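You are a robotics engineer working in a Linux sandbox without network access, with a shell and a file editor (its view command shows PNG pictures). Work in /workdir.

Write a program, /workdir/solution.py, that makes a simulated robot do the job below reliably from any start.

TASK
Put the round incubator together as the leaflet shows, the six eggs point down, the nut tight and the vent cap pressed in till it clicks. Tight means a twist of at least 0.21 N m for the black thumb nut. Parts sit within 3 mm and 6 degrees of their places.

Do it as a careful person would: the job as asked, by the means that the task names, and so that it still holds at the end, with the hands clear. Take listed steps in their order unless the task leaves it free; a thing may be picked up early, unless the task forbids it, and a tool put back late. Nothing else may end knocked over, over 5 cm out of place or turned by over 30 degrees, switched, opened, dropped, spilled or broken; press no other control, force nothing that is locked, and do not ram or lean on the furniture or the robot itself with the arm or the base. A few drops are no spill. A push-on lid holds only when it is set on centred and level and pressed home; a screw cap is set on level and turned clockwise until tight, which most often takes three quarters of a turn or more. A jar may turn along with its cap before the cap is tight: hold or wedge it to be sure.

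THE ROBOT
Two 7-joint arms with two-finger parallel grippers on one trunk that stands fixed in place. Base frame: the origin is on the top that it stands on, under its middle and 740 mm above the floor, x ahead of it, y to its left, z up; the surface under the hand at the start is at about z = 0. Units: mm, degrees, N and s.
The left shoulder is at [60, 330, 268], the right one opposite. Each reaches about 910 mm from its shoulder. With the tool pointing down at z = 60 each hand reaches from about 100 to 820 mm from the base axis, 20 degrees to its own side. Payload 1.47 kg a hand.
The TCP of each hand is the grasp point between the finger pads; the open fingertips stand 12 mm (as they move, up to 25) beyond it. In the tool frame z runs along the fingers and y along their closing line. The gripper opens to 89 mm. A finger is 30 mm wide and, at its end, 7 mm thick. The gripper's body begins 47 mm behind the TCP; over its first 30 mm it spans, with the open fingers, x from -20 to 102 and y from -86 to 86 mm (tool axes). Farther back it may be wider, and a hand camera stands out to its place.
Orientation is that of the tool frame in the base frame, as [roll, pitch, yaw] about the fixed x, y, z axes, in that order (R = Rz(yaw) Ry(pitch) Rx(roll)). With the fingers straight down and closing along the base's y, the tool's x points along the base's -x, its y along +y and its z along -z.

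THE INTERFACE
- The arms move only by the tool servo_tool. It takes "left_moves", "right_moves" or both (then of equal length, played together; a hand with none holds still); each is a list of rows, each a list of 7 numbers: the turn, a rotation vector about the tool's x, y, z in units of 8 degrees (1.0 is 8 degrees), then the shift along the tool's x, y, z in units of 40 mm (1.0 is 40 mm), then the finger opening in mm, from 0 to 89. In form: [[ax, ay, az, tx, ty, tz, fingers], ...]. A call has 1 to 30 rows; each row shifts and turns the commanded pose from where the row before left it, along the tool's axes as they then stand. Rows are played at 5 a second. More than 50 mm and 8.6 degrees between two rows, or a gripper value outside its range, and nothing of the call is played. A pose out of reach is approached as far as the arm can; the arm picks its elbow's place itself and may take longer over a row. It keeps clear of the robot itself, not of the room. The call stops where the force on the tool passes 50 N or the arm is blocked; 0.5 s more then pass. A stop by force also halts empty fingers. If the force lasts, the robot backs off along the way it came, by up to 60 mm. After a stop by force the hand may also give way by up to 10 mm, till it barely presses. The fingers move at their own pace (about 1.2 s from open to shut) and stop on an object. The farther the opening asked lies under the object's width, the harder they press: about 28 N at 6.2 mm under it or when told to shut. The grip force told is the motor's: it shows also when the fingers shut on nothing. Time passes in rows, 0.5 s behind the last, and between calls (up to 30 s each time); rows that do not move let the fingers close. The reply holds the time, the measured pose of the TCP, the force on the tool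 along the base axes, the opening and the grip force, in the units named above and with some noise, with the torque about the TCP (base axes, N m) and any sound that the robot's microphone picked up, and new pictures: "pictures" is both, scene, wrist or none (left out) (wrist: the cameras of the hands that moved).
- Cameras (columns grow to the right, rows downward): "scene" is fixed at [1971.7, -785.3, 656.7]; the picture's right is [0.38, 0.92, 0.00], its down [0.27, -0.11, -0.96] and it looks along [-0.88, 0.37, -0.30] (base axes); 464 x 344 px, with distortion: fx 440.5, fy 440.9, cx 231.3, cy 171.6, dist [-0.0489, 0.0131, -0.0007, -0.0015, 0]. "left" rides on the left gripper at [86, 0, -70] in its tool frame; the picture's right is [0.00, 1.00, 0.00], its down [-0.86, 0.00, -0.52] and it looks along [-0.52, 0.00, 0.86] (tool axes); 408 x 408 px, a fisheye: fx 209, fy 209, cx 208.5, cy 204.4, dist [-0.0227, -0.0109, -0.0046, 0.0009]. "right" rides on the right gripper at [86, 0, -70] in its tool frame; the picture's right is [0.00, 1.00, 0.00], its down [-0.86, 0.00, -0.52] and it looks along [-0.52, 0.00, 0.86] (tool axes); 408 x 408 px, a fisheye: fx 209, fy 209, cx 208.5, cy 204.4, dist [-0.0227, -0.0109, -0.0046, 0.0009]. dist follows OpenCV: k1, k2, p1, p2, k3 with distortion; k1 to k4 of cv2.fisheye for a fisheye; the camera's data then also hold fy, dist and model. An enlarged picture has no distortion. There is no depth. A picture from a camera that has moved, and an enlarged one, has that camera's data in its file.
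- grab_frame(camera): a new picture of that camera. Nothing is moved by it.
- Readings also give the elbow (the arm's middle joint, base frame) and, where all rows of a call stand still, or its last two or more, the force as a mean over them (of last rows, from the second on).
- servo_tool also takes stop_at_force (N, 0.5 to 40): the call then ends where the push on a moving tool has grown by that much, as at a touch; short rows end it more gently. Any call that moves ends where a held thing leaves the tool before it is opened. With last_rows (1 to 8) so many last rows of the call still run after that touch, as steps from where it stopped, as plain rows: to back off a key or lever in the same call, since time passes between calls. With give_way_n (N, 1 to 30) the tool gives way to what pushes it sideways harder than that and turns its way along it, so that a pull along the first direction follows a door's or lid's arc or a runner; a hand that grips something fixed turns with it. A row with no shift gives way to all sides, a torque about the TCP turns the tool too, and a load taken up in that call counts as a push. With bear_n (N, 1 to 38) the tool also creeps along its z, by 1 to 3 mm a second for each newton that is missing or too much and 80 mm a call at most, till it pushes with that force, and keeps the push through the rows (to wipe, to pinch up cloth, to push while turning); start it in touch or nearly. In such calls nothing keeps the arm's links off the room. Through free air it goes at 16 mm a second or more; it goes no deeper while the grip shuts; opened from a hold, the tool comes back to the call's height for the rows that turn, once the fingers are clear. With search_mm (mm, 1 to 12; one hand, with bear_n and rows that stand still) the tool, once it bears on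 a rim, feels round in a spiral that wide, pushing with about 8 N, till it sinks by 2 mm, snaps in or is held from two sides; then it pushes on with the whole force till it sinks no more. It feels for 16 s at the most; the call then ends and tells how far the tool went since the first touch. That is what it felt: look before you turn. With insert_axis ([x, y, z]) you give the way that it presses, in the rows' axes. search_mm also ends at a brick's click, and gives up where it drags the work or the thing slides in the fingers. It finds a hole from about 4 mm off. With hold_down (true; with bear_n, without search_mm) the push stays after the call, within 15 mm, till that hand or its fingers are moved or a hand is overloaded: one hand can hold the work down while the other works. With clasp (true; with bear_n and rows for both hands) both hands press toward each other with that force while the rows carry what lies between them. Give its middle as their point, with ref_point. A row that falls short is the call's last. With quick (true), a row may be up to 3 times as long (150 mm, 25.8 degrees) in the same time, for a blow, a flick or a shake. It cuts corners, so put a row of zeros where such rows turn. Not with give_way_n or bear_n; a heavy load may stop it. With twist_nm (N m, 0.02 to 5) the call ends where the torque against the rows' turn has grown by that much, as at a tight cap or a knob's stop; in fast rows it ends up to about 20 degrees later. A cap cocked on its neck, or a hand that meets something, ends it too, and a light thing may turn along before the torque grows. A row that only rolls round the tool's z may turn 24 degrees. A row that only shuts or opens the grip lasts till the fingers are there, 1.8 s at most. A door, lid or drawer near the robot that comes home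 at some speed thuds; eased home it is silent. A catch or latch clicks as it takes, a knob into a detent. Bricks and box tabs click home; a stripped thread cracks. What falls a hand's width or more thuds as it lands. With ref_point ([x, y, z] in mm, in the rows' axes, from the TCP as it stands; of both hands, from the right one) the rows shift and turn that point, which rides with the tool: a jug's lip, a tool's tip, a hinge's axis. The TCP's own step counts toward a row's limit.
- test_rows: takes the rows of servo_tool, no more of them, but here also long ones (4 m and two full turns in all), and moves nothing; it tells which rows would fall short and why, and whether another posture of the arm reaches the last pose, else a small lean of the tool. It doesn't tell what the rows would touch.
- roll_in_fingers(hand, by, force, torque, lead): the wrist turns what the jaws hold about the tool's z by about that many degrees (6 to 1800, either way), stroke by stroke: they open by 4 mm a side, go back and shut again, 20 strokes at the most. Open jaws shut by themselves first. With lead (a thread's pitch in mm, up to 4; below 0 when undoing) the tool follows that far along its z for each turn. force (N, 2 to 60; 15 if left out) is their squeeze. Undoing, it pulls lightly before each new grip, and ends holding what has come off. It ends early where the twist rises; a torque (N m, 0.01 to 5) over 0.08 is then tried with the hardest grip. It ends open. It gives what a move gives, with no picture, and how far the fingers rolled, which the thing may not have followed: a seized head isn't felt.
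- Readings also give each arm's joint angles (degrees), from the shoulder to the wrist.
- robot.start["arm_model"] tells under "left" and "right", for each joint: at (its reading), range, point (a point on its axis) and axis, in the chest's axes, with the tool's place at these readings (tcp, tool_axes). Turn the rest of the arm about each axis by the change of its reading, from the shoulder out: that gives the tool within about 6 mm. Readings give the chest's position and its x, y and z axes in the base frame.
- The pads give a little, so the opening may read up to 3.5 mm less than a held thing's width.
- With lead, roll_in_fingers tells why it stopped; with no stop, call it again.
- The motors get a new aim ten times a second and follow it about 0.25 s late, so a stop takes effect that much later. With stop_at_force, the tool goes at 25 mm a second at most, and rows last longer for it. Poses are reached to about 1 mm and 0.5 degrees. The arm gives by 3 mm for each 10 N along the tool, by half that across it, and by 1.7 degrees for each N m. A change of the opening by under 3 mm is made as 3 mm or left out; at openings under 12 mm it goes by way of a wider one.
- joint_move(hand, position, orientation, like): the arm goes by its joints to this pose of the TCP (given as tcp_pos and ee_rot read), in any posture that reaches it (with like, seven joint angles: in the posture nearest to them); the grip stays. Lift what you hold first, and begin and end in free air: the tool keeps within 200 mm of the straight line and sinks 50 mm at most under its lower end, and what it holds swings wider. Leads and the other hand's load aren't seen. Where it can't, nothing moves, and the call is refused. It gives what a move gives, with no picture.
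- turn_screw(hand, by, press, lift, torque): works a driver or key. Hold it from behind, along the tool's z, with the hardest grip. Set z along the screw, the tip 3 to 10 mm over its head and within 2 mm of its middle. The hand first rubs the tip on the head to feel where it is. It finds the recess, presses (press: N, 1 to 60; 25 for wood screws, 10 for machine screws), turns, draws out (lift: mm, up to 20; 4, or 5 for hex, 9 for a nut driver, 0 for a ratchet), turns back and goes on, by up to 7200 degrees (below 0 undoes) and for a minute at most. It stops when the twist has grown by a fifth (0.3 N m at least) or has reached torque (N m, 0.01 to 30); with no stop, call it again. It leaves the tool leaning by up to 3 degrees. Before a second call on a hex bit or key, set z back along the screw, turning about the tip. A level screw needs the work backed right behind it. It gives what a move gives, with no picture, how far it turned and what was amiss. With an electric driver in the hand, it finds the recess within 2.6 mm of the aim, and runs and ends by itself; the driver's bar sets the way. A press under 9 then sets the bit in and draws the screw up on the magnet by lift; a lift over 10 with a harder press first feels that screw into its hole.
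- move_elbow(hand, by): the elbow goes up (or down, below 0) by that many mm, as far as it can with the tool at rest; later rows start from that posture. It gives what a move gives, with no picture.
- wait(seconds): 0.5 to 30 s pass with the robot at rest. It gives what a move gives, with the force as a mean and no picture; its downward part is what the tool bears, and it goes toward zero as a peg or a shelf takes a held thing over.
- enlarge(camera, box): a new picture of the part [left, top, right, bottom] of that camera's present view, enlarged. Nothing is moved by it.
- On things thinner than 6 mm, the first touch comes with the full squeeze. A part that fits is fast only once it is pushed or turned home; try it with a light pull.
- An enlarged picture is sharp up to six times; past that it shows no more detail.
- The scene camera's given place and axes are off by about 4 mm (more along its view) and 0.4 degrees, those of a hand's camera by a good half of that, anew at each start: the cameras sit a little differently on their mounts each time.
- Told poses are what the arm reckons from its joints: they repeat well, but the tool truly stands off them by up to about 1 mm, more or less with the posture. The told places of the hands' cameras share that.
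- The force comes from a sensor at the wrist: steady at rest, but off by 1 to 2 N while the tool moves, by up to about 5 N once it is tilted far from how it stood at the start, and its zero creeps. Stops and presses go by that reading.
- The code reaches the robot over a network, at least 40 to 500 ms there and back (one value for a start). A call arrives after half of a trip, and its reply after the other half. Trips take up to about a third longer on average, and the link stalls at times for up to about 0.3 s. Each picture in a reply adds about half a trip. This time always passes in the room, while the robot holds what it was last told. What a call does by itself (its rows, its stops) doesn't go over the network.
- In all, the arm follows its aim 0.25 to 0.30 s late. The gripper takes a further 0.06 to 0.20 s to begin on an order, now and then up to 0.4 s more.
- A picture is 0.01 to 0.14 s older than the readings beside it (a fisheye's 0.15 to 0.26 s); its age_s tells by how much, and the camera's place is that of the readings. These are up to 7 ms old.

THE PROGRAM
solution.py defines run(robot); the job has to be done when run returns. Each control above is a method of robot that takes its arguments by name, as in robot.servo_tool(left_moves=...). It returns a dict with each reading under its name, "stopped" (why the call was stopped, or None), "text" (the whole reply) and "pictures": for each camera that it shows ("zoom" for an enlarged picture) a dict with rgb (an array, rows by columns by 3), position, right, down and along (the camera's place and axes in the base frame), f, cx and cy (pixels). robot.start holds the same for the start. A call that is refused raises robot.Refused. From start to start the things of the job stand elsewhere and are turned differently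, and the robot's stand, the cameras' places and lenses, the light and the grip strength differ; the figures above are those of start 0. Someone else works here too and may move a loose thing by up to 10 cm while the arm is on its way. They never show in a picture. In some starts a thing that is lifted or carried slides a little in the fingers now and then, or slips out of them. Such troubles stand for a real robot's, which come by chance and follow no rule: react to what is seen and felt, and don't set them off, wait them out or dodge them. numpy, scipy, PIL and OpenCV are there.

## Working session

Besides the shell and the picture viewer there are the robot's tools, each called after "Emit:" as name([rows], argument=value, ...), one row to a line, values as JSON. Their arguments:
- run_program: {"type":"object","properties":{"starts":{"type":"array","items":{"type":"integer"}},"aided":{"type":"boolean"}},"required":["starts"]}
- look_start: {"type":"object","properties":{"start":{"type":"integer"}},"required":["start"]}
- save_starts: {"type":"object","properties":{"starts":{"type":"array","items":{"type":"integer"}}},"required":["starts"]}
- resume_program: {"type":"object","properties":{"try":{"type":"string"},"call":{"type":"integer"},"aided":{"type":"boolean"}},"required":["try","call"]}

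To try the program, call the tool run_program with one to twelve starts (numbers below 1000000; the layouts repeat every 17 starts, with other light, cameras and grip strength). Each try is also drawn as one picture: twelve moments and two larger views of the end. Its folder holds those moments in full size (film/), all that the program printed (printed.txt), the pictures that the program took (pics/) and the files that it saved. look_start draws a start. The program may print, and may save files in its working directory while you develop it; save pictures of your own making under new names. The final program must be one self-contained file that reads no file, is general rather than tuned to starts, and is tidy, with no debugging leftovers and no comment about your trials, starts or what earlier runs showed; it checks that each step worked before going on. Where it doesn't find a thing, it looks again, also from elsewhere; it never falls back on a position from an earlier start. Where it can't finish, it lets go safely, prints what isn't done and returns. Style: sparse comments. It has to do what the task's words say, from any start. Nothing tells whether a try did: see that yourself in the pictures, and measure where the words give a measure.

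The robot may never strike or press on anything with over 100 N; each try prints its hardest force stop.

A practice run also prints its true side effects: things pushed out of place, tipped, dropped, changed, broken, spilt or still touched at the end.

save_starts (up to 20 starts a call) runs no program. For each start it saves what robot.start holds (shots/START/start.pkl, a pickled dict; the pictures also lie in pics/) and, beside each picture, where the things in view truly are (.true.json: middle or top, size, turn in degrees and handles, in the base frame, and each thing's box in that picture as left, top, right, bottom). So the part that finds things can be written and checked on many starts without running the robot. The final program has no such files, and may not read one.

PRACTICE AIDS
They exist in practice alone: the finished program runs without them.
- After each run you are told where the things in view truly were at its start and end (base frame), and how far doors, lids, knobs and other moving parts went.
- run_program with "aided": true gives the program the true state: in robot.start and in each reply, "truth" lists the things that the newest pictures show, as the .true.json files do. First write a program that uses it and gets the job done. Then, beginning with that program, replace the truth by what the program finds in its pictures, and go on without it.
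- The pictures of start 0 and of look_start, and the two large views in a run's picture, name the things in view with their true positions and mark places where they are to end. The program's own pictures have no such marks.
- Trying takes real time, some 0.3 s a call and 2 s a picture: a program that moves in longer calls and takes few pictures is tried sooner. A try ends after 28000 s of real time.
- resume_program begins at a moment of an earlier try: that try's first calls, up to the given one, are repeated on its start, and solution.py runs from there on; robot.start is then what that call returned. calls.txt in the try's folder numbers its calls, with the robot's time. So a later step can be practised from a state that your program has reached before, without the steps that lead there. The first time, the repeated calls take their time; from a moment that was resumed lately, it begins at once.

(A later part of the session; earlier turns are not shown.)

```bash
cd /workdir; cat src/30_world.py src/40_pictures.py
```

```text
# ---------------------------------------------------------------- the room

def solid_distances(solids, points):
    """Distance of each point from each upright ring with rounded edges."""
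    x, y, inner, outer, bottom, top, rounding = solids.T.astype(np.float32)
    points = points.astype(np.float32)[..., None]
    radial = np.hypot(points[..., 0, :] - x, points[..., 1, :] - y)
    across = np.maximum(radial - outer + rounding, np.where(inner > 0, inner - radial, -np.inf))
    along = np.maximum(points[..., 2, :] - top, bottom - points[..., 2, :]) + rounding
    return np.hypot(np.maximum(across, 0), np.maximum(along, 0)) + np.minimum(np.maximum(across, along), 0) - rounding


def stand_distances(stand, points):
    """Distance of each point from the leaflet's board, its foot and the struts between them."""
    local = apply(inverse(stand), points)
    front, top, rear = STAND
    corners = [(front, top), (front, rear), (front + 0.65 * (top - front), rear)]
    distances = []
    for (a, b), half_width in zip(corners, (STAND_HALF_WIDTH, STAND_HALF_WIDTH, 130)):
        share = np.clip((local[..., 1:] - a) @ (b - a) / norm(b - a) ** 2, 0, 1)
        across = norm(local[..., 1:] - a - share[..., None] * (b - a))
        distances.append(np.hypot(across, np.maximum(np.abs(local[..., 0]) - half_width, 0)))
    return np.min(distances, 0) - 2


def solids_of(thing):
    solids = np.array(thing.kind.solids, float)
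    centres = apply(thing.pose, np.c_[solids[:, :2], solids[:, 4:6].mean(1)])
    half = (solids[:, 5] - solids[:, 4]) / 2
    if tilt_of(thing.pose) > 20:
        half = solids[:, 3] = np.maximum(half, solids[:, 3])
    return np.c_[centres[:, :2], solids[:, 2:4], centres[:, 2] - half, centres[:, 2] + half, solids[:, 6]]


def balls_as_solids(balls):
    x, y, z, radius = balls.T
    return np.c_[x, y, 0 * x, radius, z - radius, z + radius, radius]


def placed(balls, tool):
    """Balls in the tool frame, carried to one pose or to several."""
    centres = apply(np.asarray(tool), balls[:, :3])
    return np.concatenate([centres, np.broadcast_to(balls[:, 3:], centres.shape[:-1] + (1,))], -1)


class Obstacles:
    """What one hand has to keep clear of."""

    def __init__(self, things, stand, fixed, own):
        self.things = np.vstack([solids_of(t) for t in things] + [np.empty((0, 7))])
        self.stand, self.fixed, self.own = stand, fixed, own

    def room(self, balls, own=True, table=True):
        """The free space around each ball."""
        points = balls[..., :3]
        low, high = points.reshape(-1, 3).min(0) - 140, points.reshape(-1, 3).max(0) + 140
        solids = np.vstack([self.things, self.fixed] + [self.own] * own)
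        near = (np.abs(solids[:, :2] - (low + high)[:2] / 2) < (high - low)[:2] / 2 + solids[:, 3:4]).all(1)
        solids = solids[near & (solids[:, 5] > low[2])]
        room = np.minimum(points[..., 0] + 190, 200)
        if table:
            room = np.minimum(room, points[..., 2])
        if len(solids):
            room = np.minimum(room, solid_distances(solids, points).min(-1))
        if self.stand is not None:
            room = np.minimum(room, stand_distances(self.stand, points) - 4)
        return room - balls[..., 3]

    def tool_room(self, balls, tools):
        """The free space around the balls of a tool at each of its poses."""
        return self.room(placed(balls, tools)).min(-1)

    def arm_room(self, arm, postures):
        balls = np.array([arm.link_balls(joints) for joints in postures])
        return min(self.room(balls, own=False).min(), self.room(balls[:, :3]).min())


# ---------------------------------------------------------------- pictures

WOOD = np.array([0.30, -0.31])      # the table's log(red / green) and log(blue / green) in neutral light


@dataclass
class Eye:
    """What has been learnt about one camera."""
    mount: np.ndarray = field(default_factory=lambda: np.zeros(6))
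    casts: list = field(default_factory=list)


def ramp(value, none, full):
    return np.clip((value - none) / (full - none), 0, 1)


class Lens:
    """Where a camera stands and how it projects."""

    def __init__(self, data, eye, tool):
        self.data, self.eye, self.tool = data, eye, tool
        self.told = pose(np.array([data["right"], data["down"], data["along"]]).T, data["position"])

    def frame(self, mount=None):
        mount = self.eye.mount if mount is None else mount
        return nudged(self.told, (np.reshape(mount, (2, 3)) @ self.tool[:3, :3].T).ravel())

    def project(self, points, mount=None):
        data = self.data
        x, y, z = np.moveaxis(apply(inverse(self.frame(mount)), points), -1, 0)
        off_axis = np.maximum(np.hypot(x, y), 1e-6)
        angle = np.arctan2(off_axis, z)
        if data.get("model") == "fisheye":
            angle = np.minimum(angle, 1.4)
            radius = angle * np.polyval([*data["dist"][::-1], 1], angle ** 2)
        else:
            radius = np.tan(np.minimum(angle, 1.2))
            if data.get("dist") is not None:
                radius = radius * np.polyval([*data["dist"][1::-1], 1], np.minimum(radius, 1) ** 2)
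        scale = radius / off_axis
        return np.stack([data["cx"] + data["f"] * x * scale, data["cy"] + data.get("fy", data["f"]) * y * scale], -1)

    def scale(self, points):
        """Pixels to the millimetre."""
        return self.data["f"] / norm(points - self.told[:3, 3])


class Picture(Lens):
    def __init__(self, data, eye, tool):
        super().__init__(data, eye, tool)
        rgb = data["rgb"].astype(np.float32)
        self.wide = data.get("dist") is not None
        self.image = cv2.GaussianBlur(rgb, (0, 0), 0.8)
        red, green, blue = cv2.split(np.log(cv2.GaussianBlur(rgb, (0, 0), 1.0 if self.wide else 1.8) + 4))
        self.chroma, self.light = np.dstack([red - green, blue - green]), green
        self.clear = np.ones(green.shape, np.uint8)
        if data.get("model") == "fisheye":
            rows, columns = np.indices(green.shape)
            self.clear[np.hypot(columns - data["cx"], rows - data["cy"]) > 218] = 0
        self.shares, self.slopes = {}, {}
        self.blockers = ()          # solids that may stand between the camera and what is looked for

    def hide(self, points, margin=0):
        """Marks the picture of a convex body as not to be used."""
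        ahead = points[apply(inverse(self.told), points)[:, 2] > 5]
        if len(ahead) > 2:
            hull = cv2.convexHull(np.round(self.project(ahead)).astype(np.int32))
            cv2.fillConvexPoly(self.clear, hull, 0)
            cv2.polylines(self.clear, [hull], True, 0, 1 + 2 * int(margin * self.scale(ahead).mean()))

    def hide_balls(self, balls):
        for ball in balls[norm(balls[:, :3] - self.told[:3, 3]) > balls[:, 3] + 5]:
            self.hide(ball[:3] + ball[3] * SPHERE)

    def hide_gripper(self, tool, opening):
        tip, half = fingertip(opening), opening / 2
        for side in (-1, 1):
            for x, y, z in ((15, 7.5, (0, 22, 45)), (8, 13.5, (11, 25, 45))):
                self.hide(apply(tool, list(product((-x, x), (side * half, side * (half + y)), tip - np.array(z)))), 1.2)
        self.hide_balls(placed(gripper_balls(opening), tool)[gripper_balls(opening)[:, 3] > 6])
        self.hide(apply(tool, list(product((0, 22), np.linspace(-42, 42, 7), (-47, -58, -70)))), 1)

    def hide_solids(self, solids):
        for x, y, _, radius, bottom, top, _ in solids:
            self.hide(np.vstack([polar(radius, np.arange(0, 360, 30), z) + (x, y, 0) for z in (bottom, top)]))

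    def without(self, stand):
        """The same picture with the leaflet's stand hidden."""
        other = copy(self)
        other.clear = self.clear.copy()
        across = np.linspace(-STAND_HALF_WIDTH, STAND_HALF_WIDTH, 7)
        for end, sides in product(STAND[1:], zip(across, across[1:])) if stand else ():
            other.hide(apply(stand.pose, [(x, *yz) for x in sides for yz in np.linspace(STAND[0], end, 5)]), 3)
        return other

    def sample(self, image, pixels):
        rows = pixels.astype(np.float32).reshape((-1,) + pixels.shape[-2:])
        values = cv2.remap(image.astype(np.float32, copy=False), rows, None, cv2.INTER_LINEAR)
        return values.reshape(pixels.shape[:-1] + image.shape[2:])

    def edge_strength(self, pixels, normals, colour=None):
        """How sharply the picture, or its share of a colour, changes along the normals; 0 where it is hidden."""
        if colour not in self.slopes:
            image = self.image if colour is None else 100 * cv2.GaussianBlur(self.share(colour), (0, 0), 1.2)[..., None]
            down, right = np.gradient(image, axis=(0, 1))
            self.slopes[colour] = np.dstack([(right * right).sum(2), 2 * (right * down).sum(2), (down * down).sum(2)])
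        slopes = self.sample(self.slopes[colour] * self.clear[..., None], pixels)
        x, y = normals[..., 0], normals[..., 1]
        return np.sqrt(np.abs(slopes[..., 0] * x * x + slopes[..., 1] * x * y + slopes[..., 2] * y * y))

    def learn_cast(self):
        """Notes how the table's colour comes out in this camera."""
        pixels = self.project(plane((100, -300), (800, 300), 10, 0))
        chroma = self.sample(self.chroma, pixels)[self.sample(self.clear, pixels) > 0]
        wood = chroma[norm(chroma - WOOD) < 0.2]
        if len(wood) > 400:
            self.eye.casts.append(np.median(wood, 0) - WOOD)

    def share(self, colour):
        """How well each pixel fits a colour, from 0 to 1."""
        if colour not in self.shares:
            u, v = np.moveaxis(self.chroma - (np.median(self.eye.casts, 0) if self.eye.casts else 0), -1, 0)
            wood = ramp(u, 0.11, 0.17) * ramp(v, -0.08, -0.15) * ramp(v, -0.6, -0.5) * ramp(u + v, 0.24, 0.16)
            lit = self.light[(wood > 0.5) & (self.clear > 0)]
            light = self.light - (np.median(lit) if len(lit) > 500 else 4.5)
            neutral = ramp(np.abs(u), 0.18, 0.1) * ramp(np.abs(v + 0.04), 0.26, 0.18)
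            self.shares = {name: share.astype(np.float32) for name, share in {
                "wood": wood,
                "table": wood * ramp(u, 0.19, 0.24),
                "ground": np.maximum(wood, ramp(u, -0.04, -0.1) * ramp(v, -0.25, -0.35) * ramp(v - u, 0, -0.1)),
                "blue": ramp(v - 0.3 * u, 0.1, 0.22) * ramp(u, 0, -0.1) * ramp(v, 0.04, 0.12),
                "teal": ramp(u, -0.16, -0.32) * ramp(v, 0.12, 0.04) * ramp(v - u, 0, 0.12),
                "orange": ramp(v, -0.46, -0.62) * ramp(u, 0.2, 0.3),
                "red": ramp(u + v, 0.16, 0.32) * ramp(u, 0.2, 0.3),
                "egg": ramp(u, -0.04, -0.11) * ramp(u, -0.36, -0.28) * ramp(np.abs(v + 0.02), 0.2, 0.13)
                * ramp(light, -0.35, -0.1),
                "black": ramp(u - v, 0.4, 0.2) * ramp(np.abs(u), 0.25, 0.15) * ramp(v, 0.25, 0.15)
                * ramp(light, 0.25, 0),
                "pale": neutral * ramp(light, -0.5, -0.2),
            }.items()}
        return self.shares[colour]


SPHERE = np.vstack([polar(np.cos(e), np.arange(0, 360, 45), np.sin(e)) for e in np.linspace(-1.2, 1.2, 5)])


def plane(low, high, step, z):
    x, y = np.meshgrid(np.arange(low[0], high[0], step), np.arange(low[1], high[1], step), indexing="ij")
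    return np.dstack([x, y, np.full(x.shape, z)]).astype(float)


def disc(radius):
    size = np.arange(-np.ceil(radius), np.ceil(radius) + 1)
    return ramp(np.hypot(*np.meshgrid(size, size)), radius + 0.5, radius - 0.5).astype(np.float32)


def band(inner, outer):
    kernel = disc(outer)
    if inner > 0:
        kernel -= np.pad(disc(inner), (len(kernel) - len(disc(inner))) // 2)
    return kernel / kernel.sum()
```

```bash
cd /workdir; cat src/45_fitting.py
```

```text
# ---------------------------------------------------------------- fitting shapes to edges

def silhouette(kind, camera, count):
    """Points around a body as it is seen from the camera's place, with their tangents."""
    body = np.vstack([polar(r, FACETS, z) for r, z in kind.outline])
    along, *across = np.linalg.svd([kind.middle - camera])[2]
    flat = (body - camera) @ np.transpose(across) / ((body - camera) @ along)[:, None]
    corners = cv2.convexHull((1000 * flat).astype(np.float32), returnPoints=False).ravel()
    corners = np.r_[corners, corners[0]]
    way = np.r_[0, np.cumsum(norm(np.diff(flat[corners], axis=0)))]
    points, ahead, behind = (
        np.transpose([np.interp((np.arange(count) + lead) / count * way[-1] % way[-1], way, axis)
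                      for axis in body[corners].T]) for lead in (0, 0.3, -0.3))
    rays = (points - camera) / norm(points - camera)[:, None]
    return np.c_[points, ahead - behind - rays * ((ahead - behind) * rays).sum(1, keepdims=True)]


def marks_of(thing, picture):
    """The edges that a thing should show in a picture: rows of a point and its tangent, in the thing's frame."""
    if thing.name == "stand":
        return stand_points(15)[1]
    kind, camera = thing.kind, apply(inverse(thing.pose), picture.told[:3, 3])
    marks = [silhouette(kind, camera, 64 if kind.radius < 50 else 120)] if kind.outline else []
    for radius, z, x, y in kind.rims:
        count = 1 + int(radius / 18)
        for step in (np.arange(count) + 0.5) / count - 0.5 if z < camera[2] else ():
            tangents = polar(1, FACETS + 97.5)
            marks.append(np.c_[polar(0.9914 * radius, FACETS + 7.5, z) + 0.261 * radius * step * tangents + (x, y, 0), tangents])
    marks = np.vstack(marks)
    rays = (camera - marks[:, :3]) / norm(camera - marks[:, :3])[:, None]
    along = marks[:, None, :3] + rays[:, None] * np.cumsum(np.linspace(2.5, 7, 22))[:, None]
    seen = np.ones(len(marks), bool)
    if kind.turns:
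        seen &= solid_distances(np.array(kind.solids), along).min((1, 2)) > -1
    if len(picture.blockers):
        seen &= solid_distances(picture.blockers, apply(thing.pose, along)).min((1, 2)) > 0.5
    return marks[seen] if seen.any() else marks[:1]


def drawn(marks, poses, lens):
    """Where marks fall in a picture, and their normals there."""
    pixels = lens.project(apply(poses, marks[:, :3]))
    tangents = lens.project(apply(poses, marks[:, :3] + 0.01 * marks[:, 3:])) - pixels
    return pixels, tangents[..., ::-1] * (1, -1) / np.maximum(norm(tangents), 1e-9)[..., None]


def best_pose(thing, pictures, poses, colour=None):
    """Gives a thing the one of many similar poses that lies best on the pictures' edges."""
    poses, score = np.array(poses), 0
    for picture in pictures:
        strength = picture.edge_strength(*drawn(marks_of(thing, picture), poses, picture), colour)
        score = score + (strength / (strength + 10)).mean(1)
    thing.pose = poses[np.argmax(score)]
    return score.max() / len(pictures)


def nearest_edges(picture, pixels, normals, reach, colour):
    """How far along each normal the edge lies, and whether there is one."""
    offsets = np.arange(-np.ceil(reach) - 1, np.ceil(reach) + 1.1, 0.5)
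    along = pixels[:, None] + normals[:, None] * offsets[:, None]
    profile = cv2.GaussianBlur(picture.edge_strength(along, normals[:, None], colour), (5, 1), 1.2)
    before, here, after = profile[:, :-2], profile[:, 1:-1], profile[:, 2:]
    peaks = here * (here >= before) * (here > after) * np.exp(-(offsets[1:-1] / reach) ** 2)
    best = np.arange(len(pixels)), np.argmax(peaks, 1)
    fine = 0.25 * (before - after)[best] / np.minimum((before - 2 * here + after)[best], -1e-6)
    clear = picture.sample(picture.clear, along).min(1) > 0.5
    return offsets[1:-1][best[1]] + fine, clear & (peaks[best] > 0) & (here[best] > 3), clear


def freedoms(x=0.0, y=0.0, z=0.0, roll=0.0, pitch=0.0, yaw=0.0, axes=np.eye(4), pivot=(0, 0, 0)):
    """The ways in which a pose may change, each as large as is usual; the pivot is given from its origin."""
    sizes = np.diag([x, y, z, roll, pitch, yaw])
    changes = sizes[sizes.any(1)] @ np.kron(np.eye(2), axes[:3, :3].T)
    changes[:, :3] += np.cross(pivot, np.radians(changes[:, 3:]))
    return changes


def fit(thing, pictures, freedom, reaches=(2.5, 1.5, 1.0, 0.7), colour=None, calibrate=False):
    """Moves a thing, and with calibrate the camera on its mount, onto the edges; gives the share that it meets."""
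    mounting = freedoms(2.5, 2.5, 2.5, 0.3, 0.3, 0.3)
    start, count = thing.pose, len(freedom)
    values = np.zeros(count + 6 * calibrate)
    if calibrate:
        values[count:] = pictures[0].eye.mount / np.diag(mounting)

    def misses(values):
        moved = nudged(start, values[:count] @ freedom)
        mount = values[count:] @ mounting if calibrate else None
        return np.concatenate([((picture.project(apply(moved, points), mount) - edges) * normals).sum(1)
                               for picture, points, edges, normals in matches])

    for reach in reaches:
        matches, widths, expected = [], [], 0
        for picture in pictures:
            marks = marks_of(thing, picture)
            pixels, normals = drawn(marks, thing.pose, picture)
            width = max(1.5, reach * picture.scale(thing.pose[:3, 3]))
            offsets, found, clear = nearest_edges(picture, pixels, normals, width, colour)
            if found.any():
                matches.append((picture, marks[found, :3], (pixels + normals * offsets[:, None])[found], normals[found]))
                widths += [width] * found.sum()
            expected += clear.sum()
        if len(widths) < 12:
            return 0.0
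        widths, miss = np.array(widths), misses(values)
        slopes = np.transpose([(misses(values + 0.01 * unit) - miss) / 0.01 for unit in np.eye(len(values))])
        change = np.zeros(len(values))
        for _ in range(8):
            weights = 0.3 / (0.15 + (0.3 * widths) ** 2 * (0.3 + ((miss + slopes @ change) / (0.3 * widths)) ** 2))
            change = -np.linalg.solve(slopes.T * weights @ slopes + np.eye(len(values)), slopes.T * weights @ miss + values)
        values = values + change
        thing.pose = nudged(start, values[:count] @ freedom)
        if calibrate:
            pictures[0].eye.mount = values[count:] @ mounting
    return float(np.exp(-(misses(values) / (0.6 * widths)) ** 2).sum() / max(expected, 30))
```

```bash
cd /workdir; cat src/50_finding.py src/60_rig.py
```

```text
# ---------------------------------------------------------------- finding things

class Table:
    """Where the table top reaches, and where it has been seen bare."""
    STEP = 5

    def __init__(self, pictures):
        self.grid = plane((-300, -1000), (1400, 1000), self.STEP, 0)
        views = sum(p.sample(p.share("table") * p.clear, p.project(self.grid)) > 0.6 for p in pictures)
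        bare = cv2.morphologyEx(np.uint8(views >= 2), cv2.MORPH_OPEN, np.ones((7, 7)))
        _, patches, sizes, _ = cv2.connectedComponentsWithStats(bare)
        if len(sizes) < 2:
            raise Trouble("the table is not in sight")
        top = np.zeros_like(bare)
        cv2.fillConvexPoly(top, cv2.convexHull(cv2.findNonZero(np.uint8(patches == 1 + np.argmax(sizes[1:, 4])))), 1)
        self.bare = views >= 1
        self.inside = self.STEP * cv2.distanceTransform(top, cv2.DIST_L2, 5)

    def depth(self, points):
        """How far inside the edge the points lie."""
        cells = np.round((points[..., :2] - self.grid[0, 0, :2]) / self.STEP).astype(int)
        cells = np.clip(cells, 0, np.array(self.inside.shape) - 1)
        return self.inside[cells[..., 0], cells[..., 1]]


def stand_points(spacing):
    """Points on the stand's board and foot, and rows of a point and its tangent along their edges."""
    across = np.linspace(-STAND_HALF_WIDTH, STAND_HALF_WIDTH, round(420 / spacing) + 1)
    faces, edges = [], []
    for end in STAND[1:]:
        side = np.linspace(STAND[0], end, round(norm(end - STAND[0]) / spacing) + 1)
        along = np.r_[0, end - STAND[0]] / norm(end - STAND[0])
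        faces += [(x, *yz) for x in across for yz in side]
        edges += [(x, *yz, *along) for x in across[[0, -1]] for yz in side[1:-1]]
        edges += [(x, *yz, 1, 0, 0) for x in across[1:-1] for yz in side[[0, -1]]]
    return np.array(faces), np.array(edges)


def find_stand(pictures, table):
    """The leaflet's stand: it is pale, has long straight edges, and no ground shows through it."""
    step, rim, brush = 3 * table.STEP, 20, np.ones((5, 5))
    cells = np.array([table.grid[::3, ::3] + (0, 0, z) for z in range(0, 330, step)])
    through = pale = border = 0
    for picture in pictures:
        ground, sheet = (cv2.morphologyEx(np.uint8(picture.share(colour) * picture.clear > 0.5), cv2.MORPH_OPEN, brush)
                         for colour in ("ground", "pale"))
        off_edge = cv2.distanceTransform(1 - (cv2.dilate(ground, brush) & cv2.dilate(sheet, brush)), cv2.DIST_L2, 3)
        pixels, scale = picture.project(cells), picture.scale(cells)
        through = through + (picture.sample(cv2.distanceTransform(ground, cv2.DIST_L2, 3), pixels) > 12 * scale)
        pale = pale + picture.sample(sheet, pixels)
        border = border + (picture.sample(99 - off_edge, pixels) > 99 - 8 * scale)
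    solid = np.float32(np.minimum(pale, 3) / 6 - np.minimum(through, 2))
    border = np.float32(np.minimum(border, 5) / 5 * (through == 0))
    places = cells[0, rim:-rim, rim:-rim]
    beyond = table.depth(places) < 20

    def gathered(volume, points):
        steps = np.clip(np.round(points / step).astype(int), (-rim, -rim, 0), (rim, rim, len(volume) - 1))
        return sum(volume[z, rim + x:, rim + y:][:len(places), :places.shape[1]] for x, y, z in steps) / len(steps)

    faces, edges = stand_points(50)
    guesses = []
    for roll, heading in product((0, 10, -10, 60, 75, 90, 120, -99), range(0, 360, 6)):
        turned = turn(z=heading) @ turn(x=roll)
        turned[2, 3] = -apply(turned, faces)[:, 2].min()
        score = gathered(solid, apply(turned, faces)) + gathered(border, apply(turned, edges[:, :3])) - 9 * beyond
        place = places[np.unravel_index(np.argmax(score), score.shape)]
        guesses.append((score.max() - abs(roll) / 1000, Thing("stand", shift(*place) @ turned)))

    def refined(guess):
        score, stand = guess
        fit(stand, pictures, freedoms(15, 15, 3, 3, 2, 4), (20, 14, 10, 7), "ground")
        met = fit(stand, pictures, freedoms(5, 5, 2, 2, 2, 2), (6, 5), "ground")
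        return met + 0.3 * score - tilt_of(stand.pose) / 2000

    score, stand = max(sorted(guesses, key=lambda guess: -guess[0])[:6], key=refined)
    return stand if score > 0.45 else None


def find_holder(pictures, table, others):
    """The egg holder: a pale plate with six wells."""
    pale = sum(p.sample(p.share("pale") * p.clear, p.project(table.grid + (0, 0, 10))) for p in pictures)
    covered = np.float32(np.minimum(pale, 3) / 3 * (table.inside > 0) - table.bare)
    for other in others:
        covered[norm(table.grid - other.pose[:3, 3]) < other.kind.radius] = 0
    best = (0.3, None)
    for heading in range(0, 180, 5):
        local = apply(turn(z=-heading), plane((-120, -120), (121, 121), table.STEP, 0))
        plate = np.float32((np.abs(local[..., :2]) < (98, 64)).all(-1))
        score = cv2.filter2D(covered, -1, plate / plate.sum())
        if score.max() > best[0]:
            place = table.grid[np.unravel_index(np.argmax(score), score.shape)]
            best = score.max(), Thing("holder", shift(*place) @ turn(z=heading))
    if best[1]:
        best_pose(best[1], pictures, around(best[1].pose, 12, 3, (-6, -3, 0, 3, 6)))
        fit(best[1], pictures, freedoms(4, 4, yaw=3), (3, 2))
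    return best[1]


def around(start, reach, step, turns=(0,), axes=np.eye(4)):
    """Poses shifted about in the plane of the first two axes, and turned about the third."""
    span = np.arange(-reach, reach + 0.01, step)
    shifts = np.array(list(product(span, span))) @ axes[:3, :2].T
    poses = np.repeat([nudged(start, np.r_[0, 0, 0, angle * axes[:3, 2]]) for angle in turns], len(shifts), 0)
    poses[:, :3, 3] += np.tile(shifts, (len(turns), 1))
    return poses


def spots(name, pictures, table, others, centre=(490, 0, 0), reach=760, count=4):
    """The likeliest places where a kind of thing stands beside the others, as (score, position), best first."""
    kind = KINDS[name]
    step = 2.0 if reach < 200 and kind.radius < 50 else 4.0
    height = {"carousel": 14, "dome": 90}.get(name, kind.middle[2])
    grid = plane(np.subtract(centre, reach), np.add(centre, reach), step, centre[2] + height)
    core = band(17 * (name == "dome") / step, (1 if kind.radius > 23 else 0.8) * kind.radius / step)
    halo = band((kind.radius + 6) / step, (kind.radius + 16) / step)
    hits, bare = [], []
    for picture in pictures:
        pixels = picture.project(grid)
        clear = picture.sample(picture.clear, pixels)
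        colour, wood = (picture.sample(picture.share(colour), pixels) * clear for colour in (kind.colour, "wood"))
        beside = clear - wood if name == "nut" else colour
        hits.append(cv2.filter2D(colour, -1, core) / np.maximum(cv2.filter2D(clear, -1, core), 0.7)
                    - cv2.filter2D(beside, -1, halo) / np.maximum(cv2.filter2D(clear, -1, halo), 0.3) / 2)
        bare.append(cv2.filter2D(wood, -1, core))
    best = min(3, (len(pictures) + 1) // 2)
    score = np.sort(hits, 0)[-best:].mean(0) - np.sort(bare, 0)[-best:].mean(0) - 9 * (table.depth(grid) == 0)
    for other in others:
        if other.name != "holder" or name != "egg":
            for x, y, _, radius, *_ in solids_of(other):
                score[np.hypot(grid[..., 0] - x, grid[..., 1] - y) < radius + kind.radius - 12] = -9
    found = []
    for _ in range(count):
        cell = np.unravel_index(np.argmax(score), score.shape)
        found.append((float(score[cell]), np.r_[grid[cell][:2], centre[2]]))
        score[norm(grid - grid[cell]) < 1.6 * kind.radius] = -9
    return found


def best_views(thing, pictures, count=5):
    def worth(picture):
        pixels = picture.project(thing.middle + thing.kind.radius * SPHERE)
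        return picture.sample(picture.clear, pixels).mean() ** 2 * picture.scale(thing.middle)
    return sorted(pictures, key=worth)[-count:]


def match(thing, pictures, reach=9, turned=False):
    """Fits a thing that is about where it is thought to be; gives the share of its edges that are met."""
    pictures, kind = best_views(thing, pictures), thing.kind
    step = np.clip(2 / pictures[-1].scale(thing.middle), 0.8, 3)
    if turned and kind.turns:
        best_pose(thing, pictures, around(thing.pose, reach, 3, np.arange(0, 360 / kind.turns, 3)))
    freedom = freedoms(4, 4, yaw=3 * bool(kind.turns))
    best_pose(thing, pictures, around(thing.pose, reach, 3), kind.colour)
    fit(thing, pictures, freedom, (5, 3), kind.colour)
    best_pose(thing, pictures, around(thing.pose, 3 * step, step))
    met = fit(thing, pictures, freedom)
    if turned and thing.name == "base":
        def panel(base):
            points = apply(base, [(110, y, 40) for y in (-20, 0, 20)])
            return sum(p.sample(p.share("teal"), p.project(points)).sum() for p in pictures)
        thing.pose = max((thing.pose @ turn(z=angle) for angle in (0, 120, 240)), key=panel)
    return met


def resting_poses(thing, level):
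    """The ways in which a small thing may rest with its middle where it is: upright first, then on its side."""
    kind, (x, y, _) = thing.kind, thing.middle
    side = turn(y=84 if thing.name == "egg" else 90) @ shift(*-kind.middle)
    return [shift(x, y, level)] + [shift(x, y, level + kind.radius) @ turn(z=a) @ side for a in range(0, 360, 45)]


def examine(thing, pictures, level, in_cup=False):
    """Finds out how a loose thing rests at a level, and where exactly; gives the share of its edges that are met."""
    if thing.kind.radius > 23:
        return match(thing, pictures)
    pictures, trials = best_views(thing, pictures), []
    for start in resting_poses(thing, level)[:1 if in_cup else None]:
        trial = Thing(thing.name, start)
        met = match(trial, pictures)
        if in_cup:
            tilting = freedoms(2, 2, 0.5, 7, 7, pivot=thing.kind.middle)
            met = fit(trial, pictures, tilting, (3, 2.5, 2, 1.5, 1, 0.7, 0.7))
        elif trials:
            turning = freedoms(2, 2, yaw=20, pivot=trial.middle - trial.pose[:3, 3])
            met = fit(trial, pictures, turning, (4, 3, 2, 1.5, 1, 0.7)) - 0.06
        trials.append((met, trial.pose))
        if met > 0.8 and len(trials) == 1 and not pictures[-1].wide:
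            break
    met, best = max(trials, key=lambda trial: trial[0])
    thing.pose = best @ turn(z=bearing((inverse(best) @ thing.pose)[:, 0]))
    return met


# ---------------------------------------------------------------- the controls

class Rig:
    """The robot's controls in terms of poses and pictures."""

    def __init__(self, robot):
        self.robot, self.readings = robot, robot.start
        self.arms = {hand: Arm(robot.start["arm_model"][hand], robot.start) for hand in HANDS}
        self.eyes = {camera: Eye() for camera in (*HANDS, "scene")}
        self.lenses = {hand: Lens(robot.start["pictures"][hand], self.eyes[hand], self.tool(hand)) for hand in HANDS}
        self.opening = dict.fromkeys(HANDS, 89.0)

    def call(self, control, **arguments):
        try:
            reply = getattr(self.robot, control)(**arguments)
        except self.robot.Refused as refusal:
            raise Trouble(f"{control} was refused: {refusal}") from refusal
        self.readings = {**self.readings, **reply}
        return reply

    def read(self, hand, name):
        return np.array(self.readings[f"{hand}_{name}"], float)

    def tool(self, hand):
        rotation = Rotation.from_euler("xyz", self.read(hand, "ee_rot"), degrees=True)
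        return pose(rotation.as_matrix(), self.read(hand, "tcp_pos"))

    def joints(self, hand):
        return self.read(hand, "joint angles")

    def width(self, hand):
        return float(self.read(hand, "gripper_width"))

    def gripping(self, hand):
        return self.read(hand, "grip_force") > 4 and self.width(hand) > 15

    def rows(self, hand, path):
        steps = [inverse(a) @ b for a, b in zip([self.tool(hand), *path], path)]
        return [[*(rotation_vector(step) / 8).tolist(), *(step[:3, 3] / 40).tolist(), float(self.opening[hand])]
                for step in steps]

    def move(self, hand, *waypoints, stride=45.0, twirl=8.0, **options):
        """Goes straight from waypoint to waypoint; gives the last reply."""
        rows = self.rows(hand, spaced([self.tool(hand), *waypoints], stride, twirl))
        rows.append([0.0] * 6 + rows[-1][6:])
        for first in range(0, len(rows), 30):
            reply = self.call("servo_tool", **{f"{hand}_moves": rows[first:first + 30]}, **options)
            if reply["stopped"]:
                break
        return reply

    def go(self, hand, *waypoints, within=3.0, **options):
        """Moves through free air, and makes sure that the tool has arrived."""
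        end = waypoints[-1]
        for _ in range(3):
            stopped = self.move(hand, *waypoints, **options)["stopped"]
            miss = norm(self.tool(hand)[:3, 3] - end[:3, 3]) + norm(rotation_vector(inverse(end) @ self.tool(hand)))
            if stopped or miss > 25:
                raise Trouble(f"the {hand} hand did not get through: {stopped or 'out of reach'}")
            if miss < within:
                return
            waypoints = [end]
        if miss > within + 3:
            raise Trouble(f"the {hand} hand falls short")

    def can_follow(self, hand, path):
        path = path[::-1][::len(path) // 30 + 1][::-1]
        return f"{hand} hand would fall short" not in self.call("test_rows", **{f"{hand}_moves": self.rows(hand, path)})

    def swing(self, hand, target, like):
        """Goes by the joints, high over the table."""
        orientation = Rotation.from_matrix(target[:3, :3]).as_euler("xyz", degrees=True)
        reply = self.call("joint_move", hand=hand, position=target[:3, 3].tolist(), orientation=orientation.tolist(),
                          like=like.tolist())
        if reply["stopped"]:
            raise Trouble(f"the {hand} arm was stopped: {reply['stopped']}")

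    def grip(self, hand, opening):
        self.opening[hand] = opening
        self.call("servo_tool", **{f"{hand}_moves": [[0.0] * 6 + [float(opening)]]})
        return self.width(hand)

    def body(self, hand):
        """Balls that fill an arm and its gripper."""
        return np.vstack([self.arms[hand].link_balls(self.joints(hand)),
                          placed(gripper_balls(self.width(hand)), self.tool(hand))])

    def frame(self, hand):
        """A hand camera's whole view, without the robot."""
        picture = Picture(self.call("grab_frame", camera=hand)["pictures"][hand], self.eyes[hand], self.tool(hand))
        picture.hide_solids(MAST)
        for side, arm in self.arms.items():
            picture.hide_gripper(self.tool(side), self.width(side))
            picture.hide_balls(arm.link_balls(self.joints(side))[5 * (side == hand):])
            picture.hide_solids(arm.column)
        picture.learn_cast()
        return picture

    def zoom(self, hand, centre, radius):
        """An enlarged view of a ball of space, without the fingers."""
        lens = self.lenses[hand]
        centre = apply(lens.tool @ inverse(self.tool(hand)), centre)
        size = np.array(lens.data["rgb"].shape[1::-1])
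        half = np.clip(lens.data["f"] * np.arctan(radius * lens.scale(centre) / lens.data["f"]), 34, 125)
        middle = np.clip(lens.project(centre), half, size - half)
        box = np.r_[middle - half, middle + half].round().astype(int).tolist()
        data = self.call("enlarge", camera=hand, box=box)["pictures"]["zoom"]
        picture = Picture(data, self.eyes[hand], self.tool(hand))
        picture.hide_gripper(self.tool(hand), self.width(hand))
        return picture
```

```bash
cd /workdir; cat src/70_planning.py src/80_bench.py
```

```text
# ---------------------------------------------------------------- planning

HIGH = 400          # at this height the hands are clear of everything on the table
BACK_OFF = 75       # from here a hand looks at what it is about to grip


@dataclass
class Plan:
    """How one hand takes a thing to a goal."""
    thing: Thing
    hand: str
    grasp: np.ndarray       # the tool in the thing's frame
    entry: tuple            # the pose that the hand comes down from, and the arm's posture there
    path: list
    goal: np.ndarray        # the thing's pose at the end
    final: bool


def grips(thing):
    """Tool poses that grip a thing with a level closing line."""
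    kind, leans = thing.kind, (0, 12, 24, 36, 45, 53, 60, -12, -24, -36)
    headings = bearing(thing.pose[:, 0]) + (np.arange(30, 360, 60) if kind.turns else np.arange(0, 360, 15))
    if tilt_of(thing.pose) > 6:
        headings, leans = bearing(thing.pose[:, 2]) + np.array([0, 180]), range(-42, 61, 6)
    tools = []
    for heading, lean in product(headings, leans):
        sine, cosine = np.sin(np.radians(lean)), np.cos(np.radians(lean))
        pad = np.array([-8 * sine, 0, fingertip(kind.width) - 6 - 4 * abs(sine)])
        height = np.interp(abs(lean), (0, 55), kind.tips) + (6 + 4 * abs(sine)) * cosine + (15 - 8 * abs(sine)) * abs(sine)
        if tilt_of(thing.pose) > 45 and thing.name != "egg":
            height = kind.middle[2] + 3
        tools.append(shift(*apply(thing.pose, (0, 0, height))) @ pointing_down(heading, lean) @ shift(*-pad))
    return np.array(tools)


def lean_of(tools):
    return np.degrees(np.arccos(np.clip(-tools[..., 2, 2], -1, 1)))


def strain(arm, tools):
    """How awkward tool poses are for an arm."""
    wrists = apply(tools, [(0, 0, -247)])[:, 0] - arm.shoulder
    stretch = norm(wrists)
    roll = np.abs(wrapped(bearing(wrists.T) - bearing(-tools[:, :3, 1].T) + 90))
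    awkward = (np.maximum(stretch - 640, 0) / 3 + np.maximum(260 - stretch, 0) / 3 + stretch / 100 + roll / 40
               + np.maximum(roll - 130, 0) / 3)
    return np.where((stretch > 728) | (stretch < 150) | (roll > 162), np.inf, awkward)


def crowding(obstacles, opening, tools, way_out):
    """How tight it is around open fingers at the tool poses and on their way out."""
    balls = gripper_balls(opening)
    tight = np.where(obstacles.tool_room(balls, tools) < 0.5, np.inf, 0.0)
    if np.isfinite(tight).any():
        free = np.isfinite(tight)
        room = np.min([obstacles.tool_room(balls, way_out(tools[free], d)) for d in (9, 25, 50, BACK_OFF)], 0)
        tight[free] = np.where(room < 1.5, np.inf, 90 / np.clip(room, 1, 9) - 10)
    return tight


def upward(tools, distance):
    return shift(z=distance) @ tools


def backward(tools, distance):
    return tools @ shift(z=-distance)


def passable(arm, obstacles, joints, path):
    """The arm's posture at the end of a path along which its links stay clear, or None."""
    postures = arm.follow(joints, path)
    return postures[-1] if postures and obstacles.arm_room(arm, postures) > 6 else None


def way_up(arm, obstacles, joints, start, opening):
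    """A straight way from start to a pose high over the table: that pose and the posture there, or None."""
    inward = np.r_[arm.shoulder[:2] - start[:2, 3], 0] / norm(arm.shoulder[:2] - start[:2, 3])
    aside, balls = np.cross(inward, (0, 0, 1)), gripper_balls(opening)
    least = min(8, obstacles.tool_room(balls, start) - 1)
    for pull, swerve in sorted(product((0, 70, 140, 220, -80), (0, -90, 90, -180, 180)), key=norm):
        top = shift(*(pull * inward + swerve * aside + (0, 0, HIGH - start[2, 3]))) @ start
        path = spaced([start, top], 30)
        if strain(arm, top[None])[0] < 35 and obstacles.tool_room(balls, path).min() > least:
            posture = passable(arm, obstacles, joints, path)
            if posture is not None:
                return top, posture
    return None


def way_across(arm, obstacles, joints, start, end, hand_balls, load_balls):
    """A low way to carry something from start to a pose over end: the path and the posture at its end, or None."""
    balls = np.vstack([hand_balls, load_balls])
    rolls = [wrapped(heading_of(tool) - bearing(tool[:3, 3] - arm.shoulder)) for tool in (start, end)]
    leans = [pose((turn(z=-heading_of(tool)) @ tool)[:3, :3]) for tool in (start, end)]
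    span = end[:3, 3] - start[:3, 3]
    count = int(max(norm(span[:2]) / 22, abs(rolls[1] - rolls[0]) / 7, 6))
    for bulge in (0, 70, -70, 150, -150, 240, -240):
        level = []
        for share in np.linspace(0, 1, count + 1):
            place = start[:3, 3] + share * span + np.sin(np.pi * share) * polar(bulge, bearing(span) + 90)
            heading = bearing(place - arm.shoulder) + rolls[0] + share * (rolls[1] - rolls[0])
            level.append(shift(*place[:2]) @ turn(z=heading) @ between(*leans, share))
        level, heights = np.array(level), np.full(count + 1, np.inf)
        lowest = min(start[2, 3], end[2, 3]) + 16
        for height in np.arange(lowest, lowest + 190, 12):
            blocked = np.isinf(heights)
            if blocked.any():
                heights[blocked] = np.where(obstacles.tool_room(balls, upward(level[blocked], height)) > 13, height, np.inf)
        if np.isinf(heights).any():
            continue
        heights[[0, -1]] = np.maximum(heights[[0, -1]], (start[2, 3] + 16, end[2, 3] + 16))
        heights = np.minimum(np.maximum.accumulate(heights), np.maximum.accumulate(heights[::-1])[::-1])
        heights = (heights - 14 * np.maximum(np.abs(np.arange(count + 1)[:, None] - np.arange(count + 1)) - 1, 0)).max(1)
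        path = [upward(tool, height) for tool, height in zip(level, heights)]
        if (obstacles.tool_room(balls, spaced(path, 15)).min() > 8
                and obstacles.tool_room(hand_balls, spaced([start, path[0]], 15) + spaced([end, path[-1]], 15)).min() > 1):
            posture = passable(arm, obstacles, joints, spaced([start, *path], 40, 15))
            if posture is not None:
                return path, posture
    return None


def way_in(arm, obstacles, tool, opening):
    """How the arm gets down to a grip: its posture there and its entry; or None."""
    for swivel in (0, -25, 25, -50, 50):
        joints = arm.posture(tool, swivel)
        hover = backward(tool, BACK_OFF)
        posture = None if joints is None else passable(arm, obstacles, joints, [tool, *spaced([tool, hover], 40)])
        entry = None if posture is None else way_up(arm, obstacles, posture, hover, opening)
        if entry:
            return joints, entry
    return None


def handy_goals(arm, obstacles, thing, tool, goals, extras):
    """The few best goals for a thing that is held with the tool at this pose."""
    ends = goals @ inverse(thing.pose) @ tool
    costs = extras + strain(arm, ends) + np.abs(wrapped(bearing(ends[:, :3, 1].T) - bearing(tool[:, 1]))) / 60
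    order = [i for i in np.argsort(costs)[:160] if np.isfinite(costs[i])]
    costs = costs[order] + crowding(obstacles, thing.kind.release, ends[order], upward) if order else []
    return [goals[order[i]] for i in np.argsort(costs)[:4] if np.isfinite(costs[i])]


def way_to(arm, obstacles, thing, tool, joints, goals):
    """The path to the first of the goals to which a held thing can be carried, and that goal; or None."""
    grasp = inverse(thing.pose) @ tool
    for goal in goals:
        way = way_across(arm, obstacles, joints, tool, goal @ grasp, gripper_balls(thing.kind.width), carried_balls(thing, grasp))
        if way and passable(arm, obstacles, way[1], spaced([way[0][-1], goal @ grasp], 40)) is not None:
            return way[0], goal
    return None


def plan_move(bench, thing, goals, extras, most_lean, final):
    """The handiest way to take a thing to one of the goals, each of which has an extra cost; or None."""
    kind, tools, choices = thing.kind, grips(thing), []
    upright = lean_of(inverse(thing.pose) @ tools)
    for hand, arm in bench.rig.arms.items():
        costs = strain(arm, tools) + lean_of(tools) / 3 + (tools[:, 2, 0] < -0.1) * lean_of(tools) / 6
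        costs += min(strain(arm, goals @ pointing_down(0)[None] @ shift(z=-30)))
        costs[upright > most_lean] = np.inf
        for bad_hand, bad in thing.refused:
            likeness = norm((tools - bad)[:, :3, :3].reshape(-1, 9))
            costs += np.where(likeness < 0.1, np.inf, np.interp(likeness, (0.2, 1), (40, 6))) if bad_hand == hand else 0
        usable = np.flatnonzero(np.isfinite(costs))
        if len(usable):
            costs[usable] += crowding(bench.obstacles(hand), kind.opening, tools[usable], backward) + final * upright[usable] / 3
        choices += [(costs[i], hand, i) for i in usable if np.isfinite(costs[i])]

    for _, hand, index in sorted(choices)[:70]:
        arm, obstacles, tool = bench.rig.arms[hand], bench.obstacles(hand, thing), tools[index]
        handy = handy_goals(arm, obstacles, thing, tool, goals, extras)
        approach = handy and way_in(arm, obstacles, tool, kind.opening)
        way = approach and way_to(arm, obstacles, thing, tool, approach[0], handy)
        if way:
            return Plan(thing, hand, inverse(thing.pose) @ tool, approach[1], *way, final)
    return None


# ---------------------------------------------------------------- what is known of the table

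def outlook(arm, inward, radius, lean):
    """A pose high over the table, at a bearing towards the other arm and a distance from the shoulder."""
    heading = -inward * np.sign(arm.shoulder[1])
    return shift(*(polar(radius, heading, HIGH) + arm.shoulder * (1, 1, 0))) @ pointing_down(heading, lean)


PARKED = (-10, 310, 0)
AIMS = ("mount", "stand up", "lay down")


class Bench:
    """The things on the table, and the plans for moving them."""

    def __init__(self, rig):
        self.rig = rig
        self.things, self.stand, self.table = [], None, None

    def named(self, name):
        return [thing for thing in self.things if thing.name == name]

    def mounted(self, *names):
        return [thing for name in names for thing in self.named(name) if thing.seat is not None]

    @property
    def base(self):
        return self.named("base")[0]

    def obstacles(self, hand, without=None):
        """What a hand has to avoid while the other one is parked."""
        other = self.rig.arms[HANDS[hand == "left"]]
        parked = outlook(other, *PARKED)
        body = np.vstack([other.link_balls(other.posture(parked)), placed(gripper_balls(89), parked)[-5:]])
        fixed = np.vstack([MAST, other.column, balls_as_solids(body)])
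        things = [thing for thing in self.things if thing is not without]
        return Obstacles(things, self.stand and self.stand.pose, fixed, self.rig.arms[hand].column)

    def blockers(self, thing):
        """The opaque solids around a thing."""
        solids = np.vstack([MAST[:8]] + [solids_of(other)[-1 if other.name == "dome" else 0:]
                                         for other in self.things if other is not thing])
        return solids[norm(solids[:, :2] - thing.pose[:2, 3]) < solids[:, 3] + thing.kind.radius + 80]

    def free_seats(self, thing):
        return [seat for seat in SEATS[thing.name] if all(gap(seat, other.seat) > 20 for other in self.mounted(thing.name))]

    def free_places(self, thing):
        """Places on the bare table from where a hand can take the thing to the base, each with a cost."""
        radius = max(solid[3] for solid in thing.kind.solids)
        places = self.table.grid[::4, ::4][self.table.inside[::4, ::4] > max(radius + 35, 90)]
        handy = np.zeros(len(places), bool)
        for arm in self.rig.arms.values():
            if norm((self.base.pose[:3, 3] - arm.shoulder)[:2]) < 600:
                handy |= np.abs(norm((places - arm.shoulder)[:, :2]) - 450) < 190
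        places = places[handy & (places[:, 0] > 180)]
        obstacles = self.obstacles("left", thing)
        room = obstacles.room(np.c_[places + (0, 0, 20), np.full(len(places), radius)], table=False)
        costs = (norm(places - thing.pose[:3, 3]) + norm(places - self.base.pose[:3, 3]) / 2) / 25 + 700 / np.clip(room, 1, 70)
        chosen = []
        for i in np.argsort(costs):
            if room[i] > 14 and len(chosen) < 14 and all(norm(places[i] - place) > 50 for _, place in chosen):
                chosen.append((costs[i], places[i]))
        return chosen

    def goals(self, thing, aim):
        """The poses in which a thing is mounted, stood up or laid down as it is, and the extra cost of each."""
        if aim == "mount":
            angles = range(0, 360, 360 // (thing.kind.turns or 24))
            goals = [(self.base.pose @ seat @ turn(z=angle), 0) for seat in self.free_seats(thing) for angle in angles]
        else:
            stance = np.eye(4) if aim == "stand up" else shift(*-thing.middle[:2], thing.kind.radius - thing.middle[2]) @ thing.pose
            goals = [(shift(*place) @ turn(z=angle) @ stance, cost)
                     for cost, place in self.free_places(thing) for angle in range(0, 360, 15)]
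        return [np.array(column) for column in zip(*goals)] if aim != "lay down" or tilt_of(thing.pose) > 45 else []

    def plan(self, things):
        """A plan that mounts one of the things, or else one that sets it down where it is easier to take."""
        stages = ("mount", 25), ("stand up", 61), ("mount", 61), ("lay down", 180)
        for (aim, lean), thing in product(stages, things):
            goals = self.goals(thing, aim)
            plan = goals and plan_move(self, thing, *goals, lean, aim == "mount")
            if plan:
                return plan
        raise Trouble(f"no way to take the {things[0].name} was found")

    def plan_onward(self, hand, thing, aims):
        """A plan for what the hand already holds."""
        arm, obstacles, tool = self.rig.arms[hand], self.obstacles(hand, thing), self.rig.tool(hand)
        for aim in aims:
            goals = self.goals(thing, aim)
            handy = goals and handy_goals(arm, obstacles, thing, tool, *goals)
            way = handy and way_to(arm, obstacles, thing, tool, self.rig.joints(hand), handy)
            if way:
                return Plan(thing, hand, inverse(thing.pose) @ tool, (), *way, aim == "mount")
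        raise Trouble(f"no way onward with the {thing.name} was found")

    def level_of(self, thing):
        """The height on which a thing stands, and whether it may lean there, as in one of the holder's wells."""
        if gap(thing.pose, self.base.pose) < 90:
            return thing.pose[2, 3], True
        wells = [apply(holder.pose, (*well, 0)) for holder in self.named("holder") for well in WELLS]
        in_well = thing.name == "egg" and any(norm(well[:2] - thing.middle[:2]) < 16 for well in wells)
        return 4.0 * in_well, in_well

    def take_stock(self, pictures):
        """Finds the stand and all that is not mounted yet in views of the whole table."""
        self.table = Table(pictures)
        self.stand = find_stand(pictures, self.table)
        views = [picture.without(self.stand) for picture in pictures]
        self.things = [thing for thing in self.things if thing.seat is not None]
        for name, count in COUNTS.items():
            missing, found = count - len(self.named(name)), []
            for score, place in spots(name, views, self.table, self.things, count=missing + 2) if missing else ():
                if score > 0.35:
                    thing = Thing(name, shift(*place))
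                    found.append((score + match(thing, views, turned=True), thing))
            self.things += [thing for score, thing in sorted(found, key=lambda pair: -pair[0])[:missing] if score > 0.8]
            if name == "dome":
                self.things += filter(None, [find_holder(views, self.table, self.things)])

    def refine(self, pictures):
        """Measures everything in the same views again, now that the cameras are known better."""
        if self.stand:
            fit(self.stand, pictures, freedoms(5, 5, 2, 2, 2, 2), (6, 5, 4), "ground")
        views = [picture.without(self.stand) for picture in pictures]
        for thing in self.things:
            if thing.name == "egg":
                examine(thing, views, *self.level_of(thing))
            elif thing.name not in ("base", "holder"):
                match(thing, views)

    def follow(self, reference):
        """Moves the base and all that is mounted on it along with one of these parts."""
        base = reference.pose @ inverse(reference.seat)
        for thing in self.mounted(*COUNTS):
            thing.pose = base @ thing.seat
```

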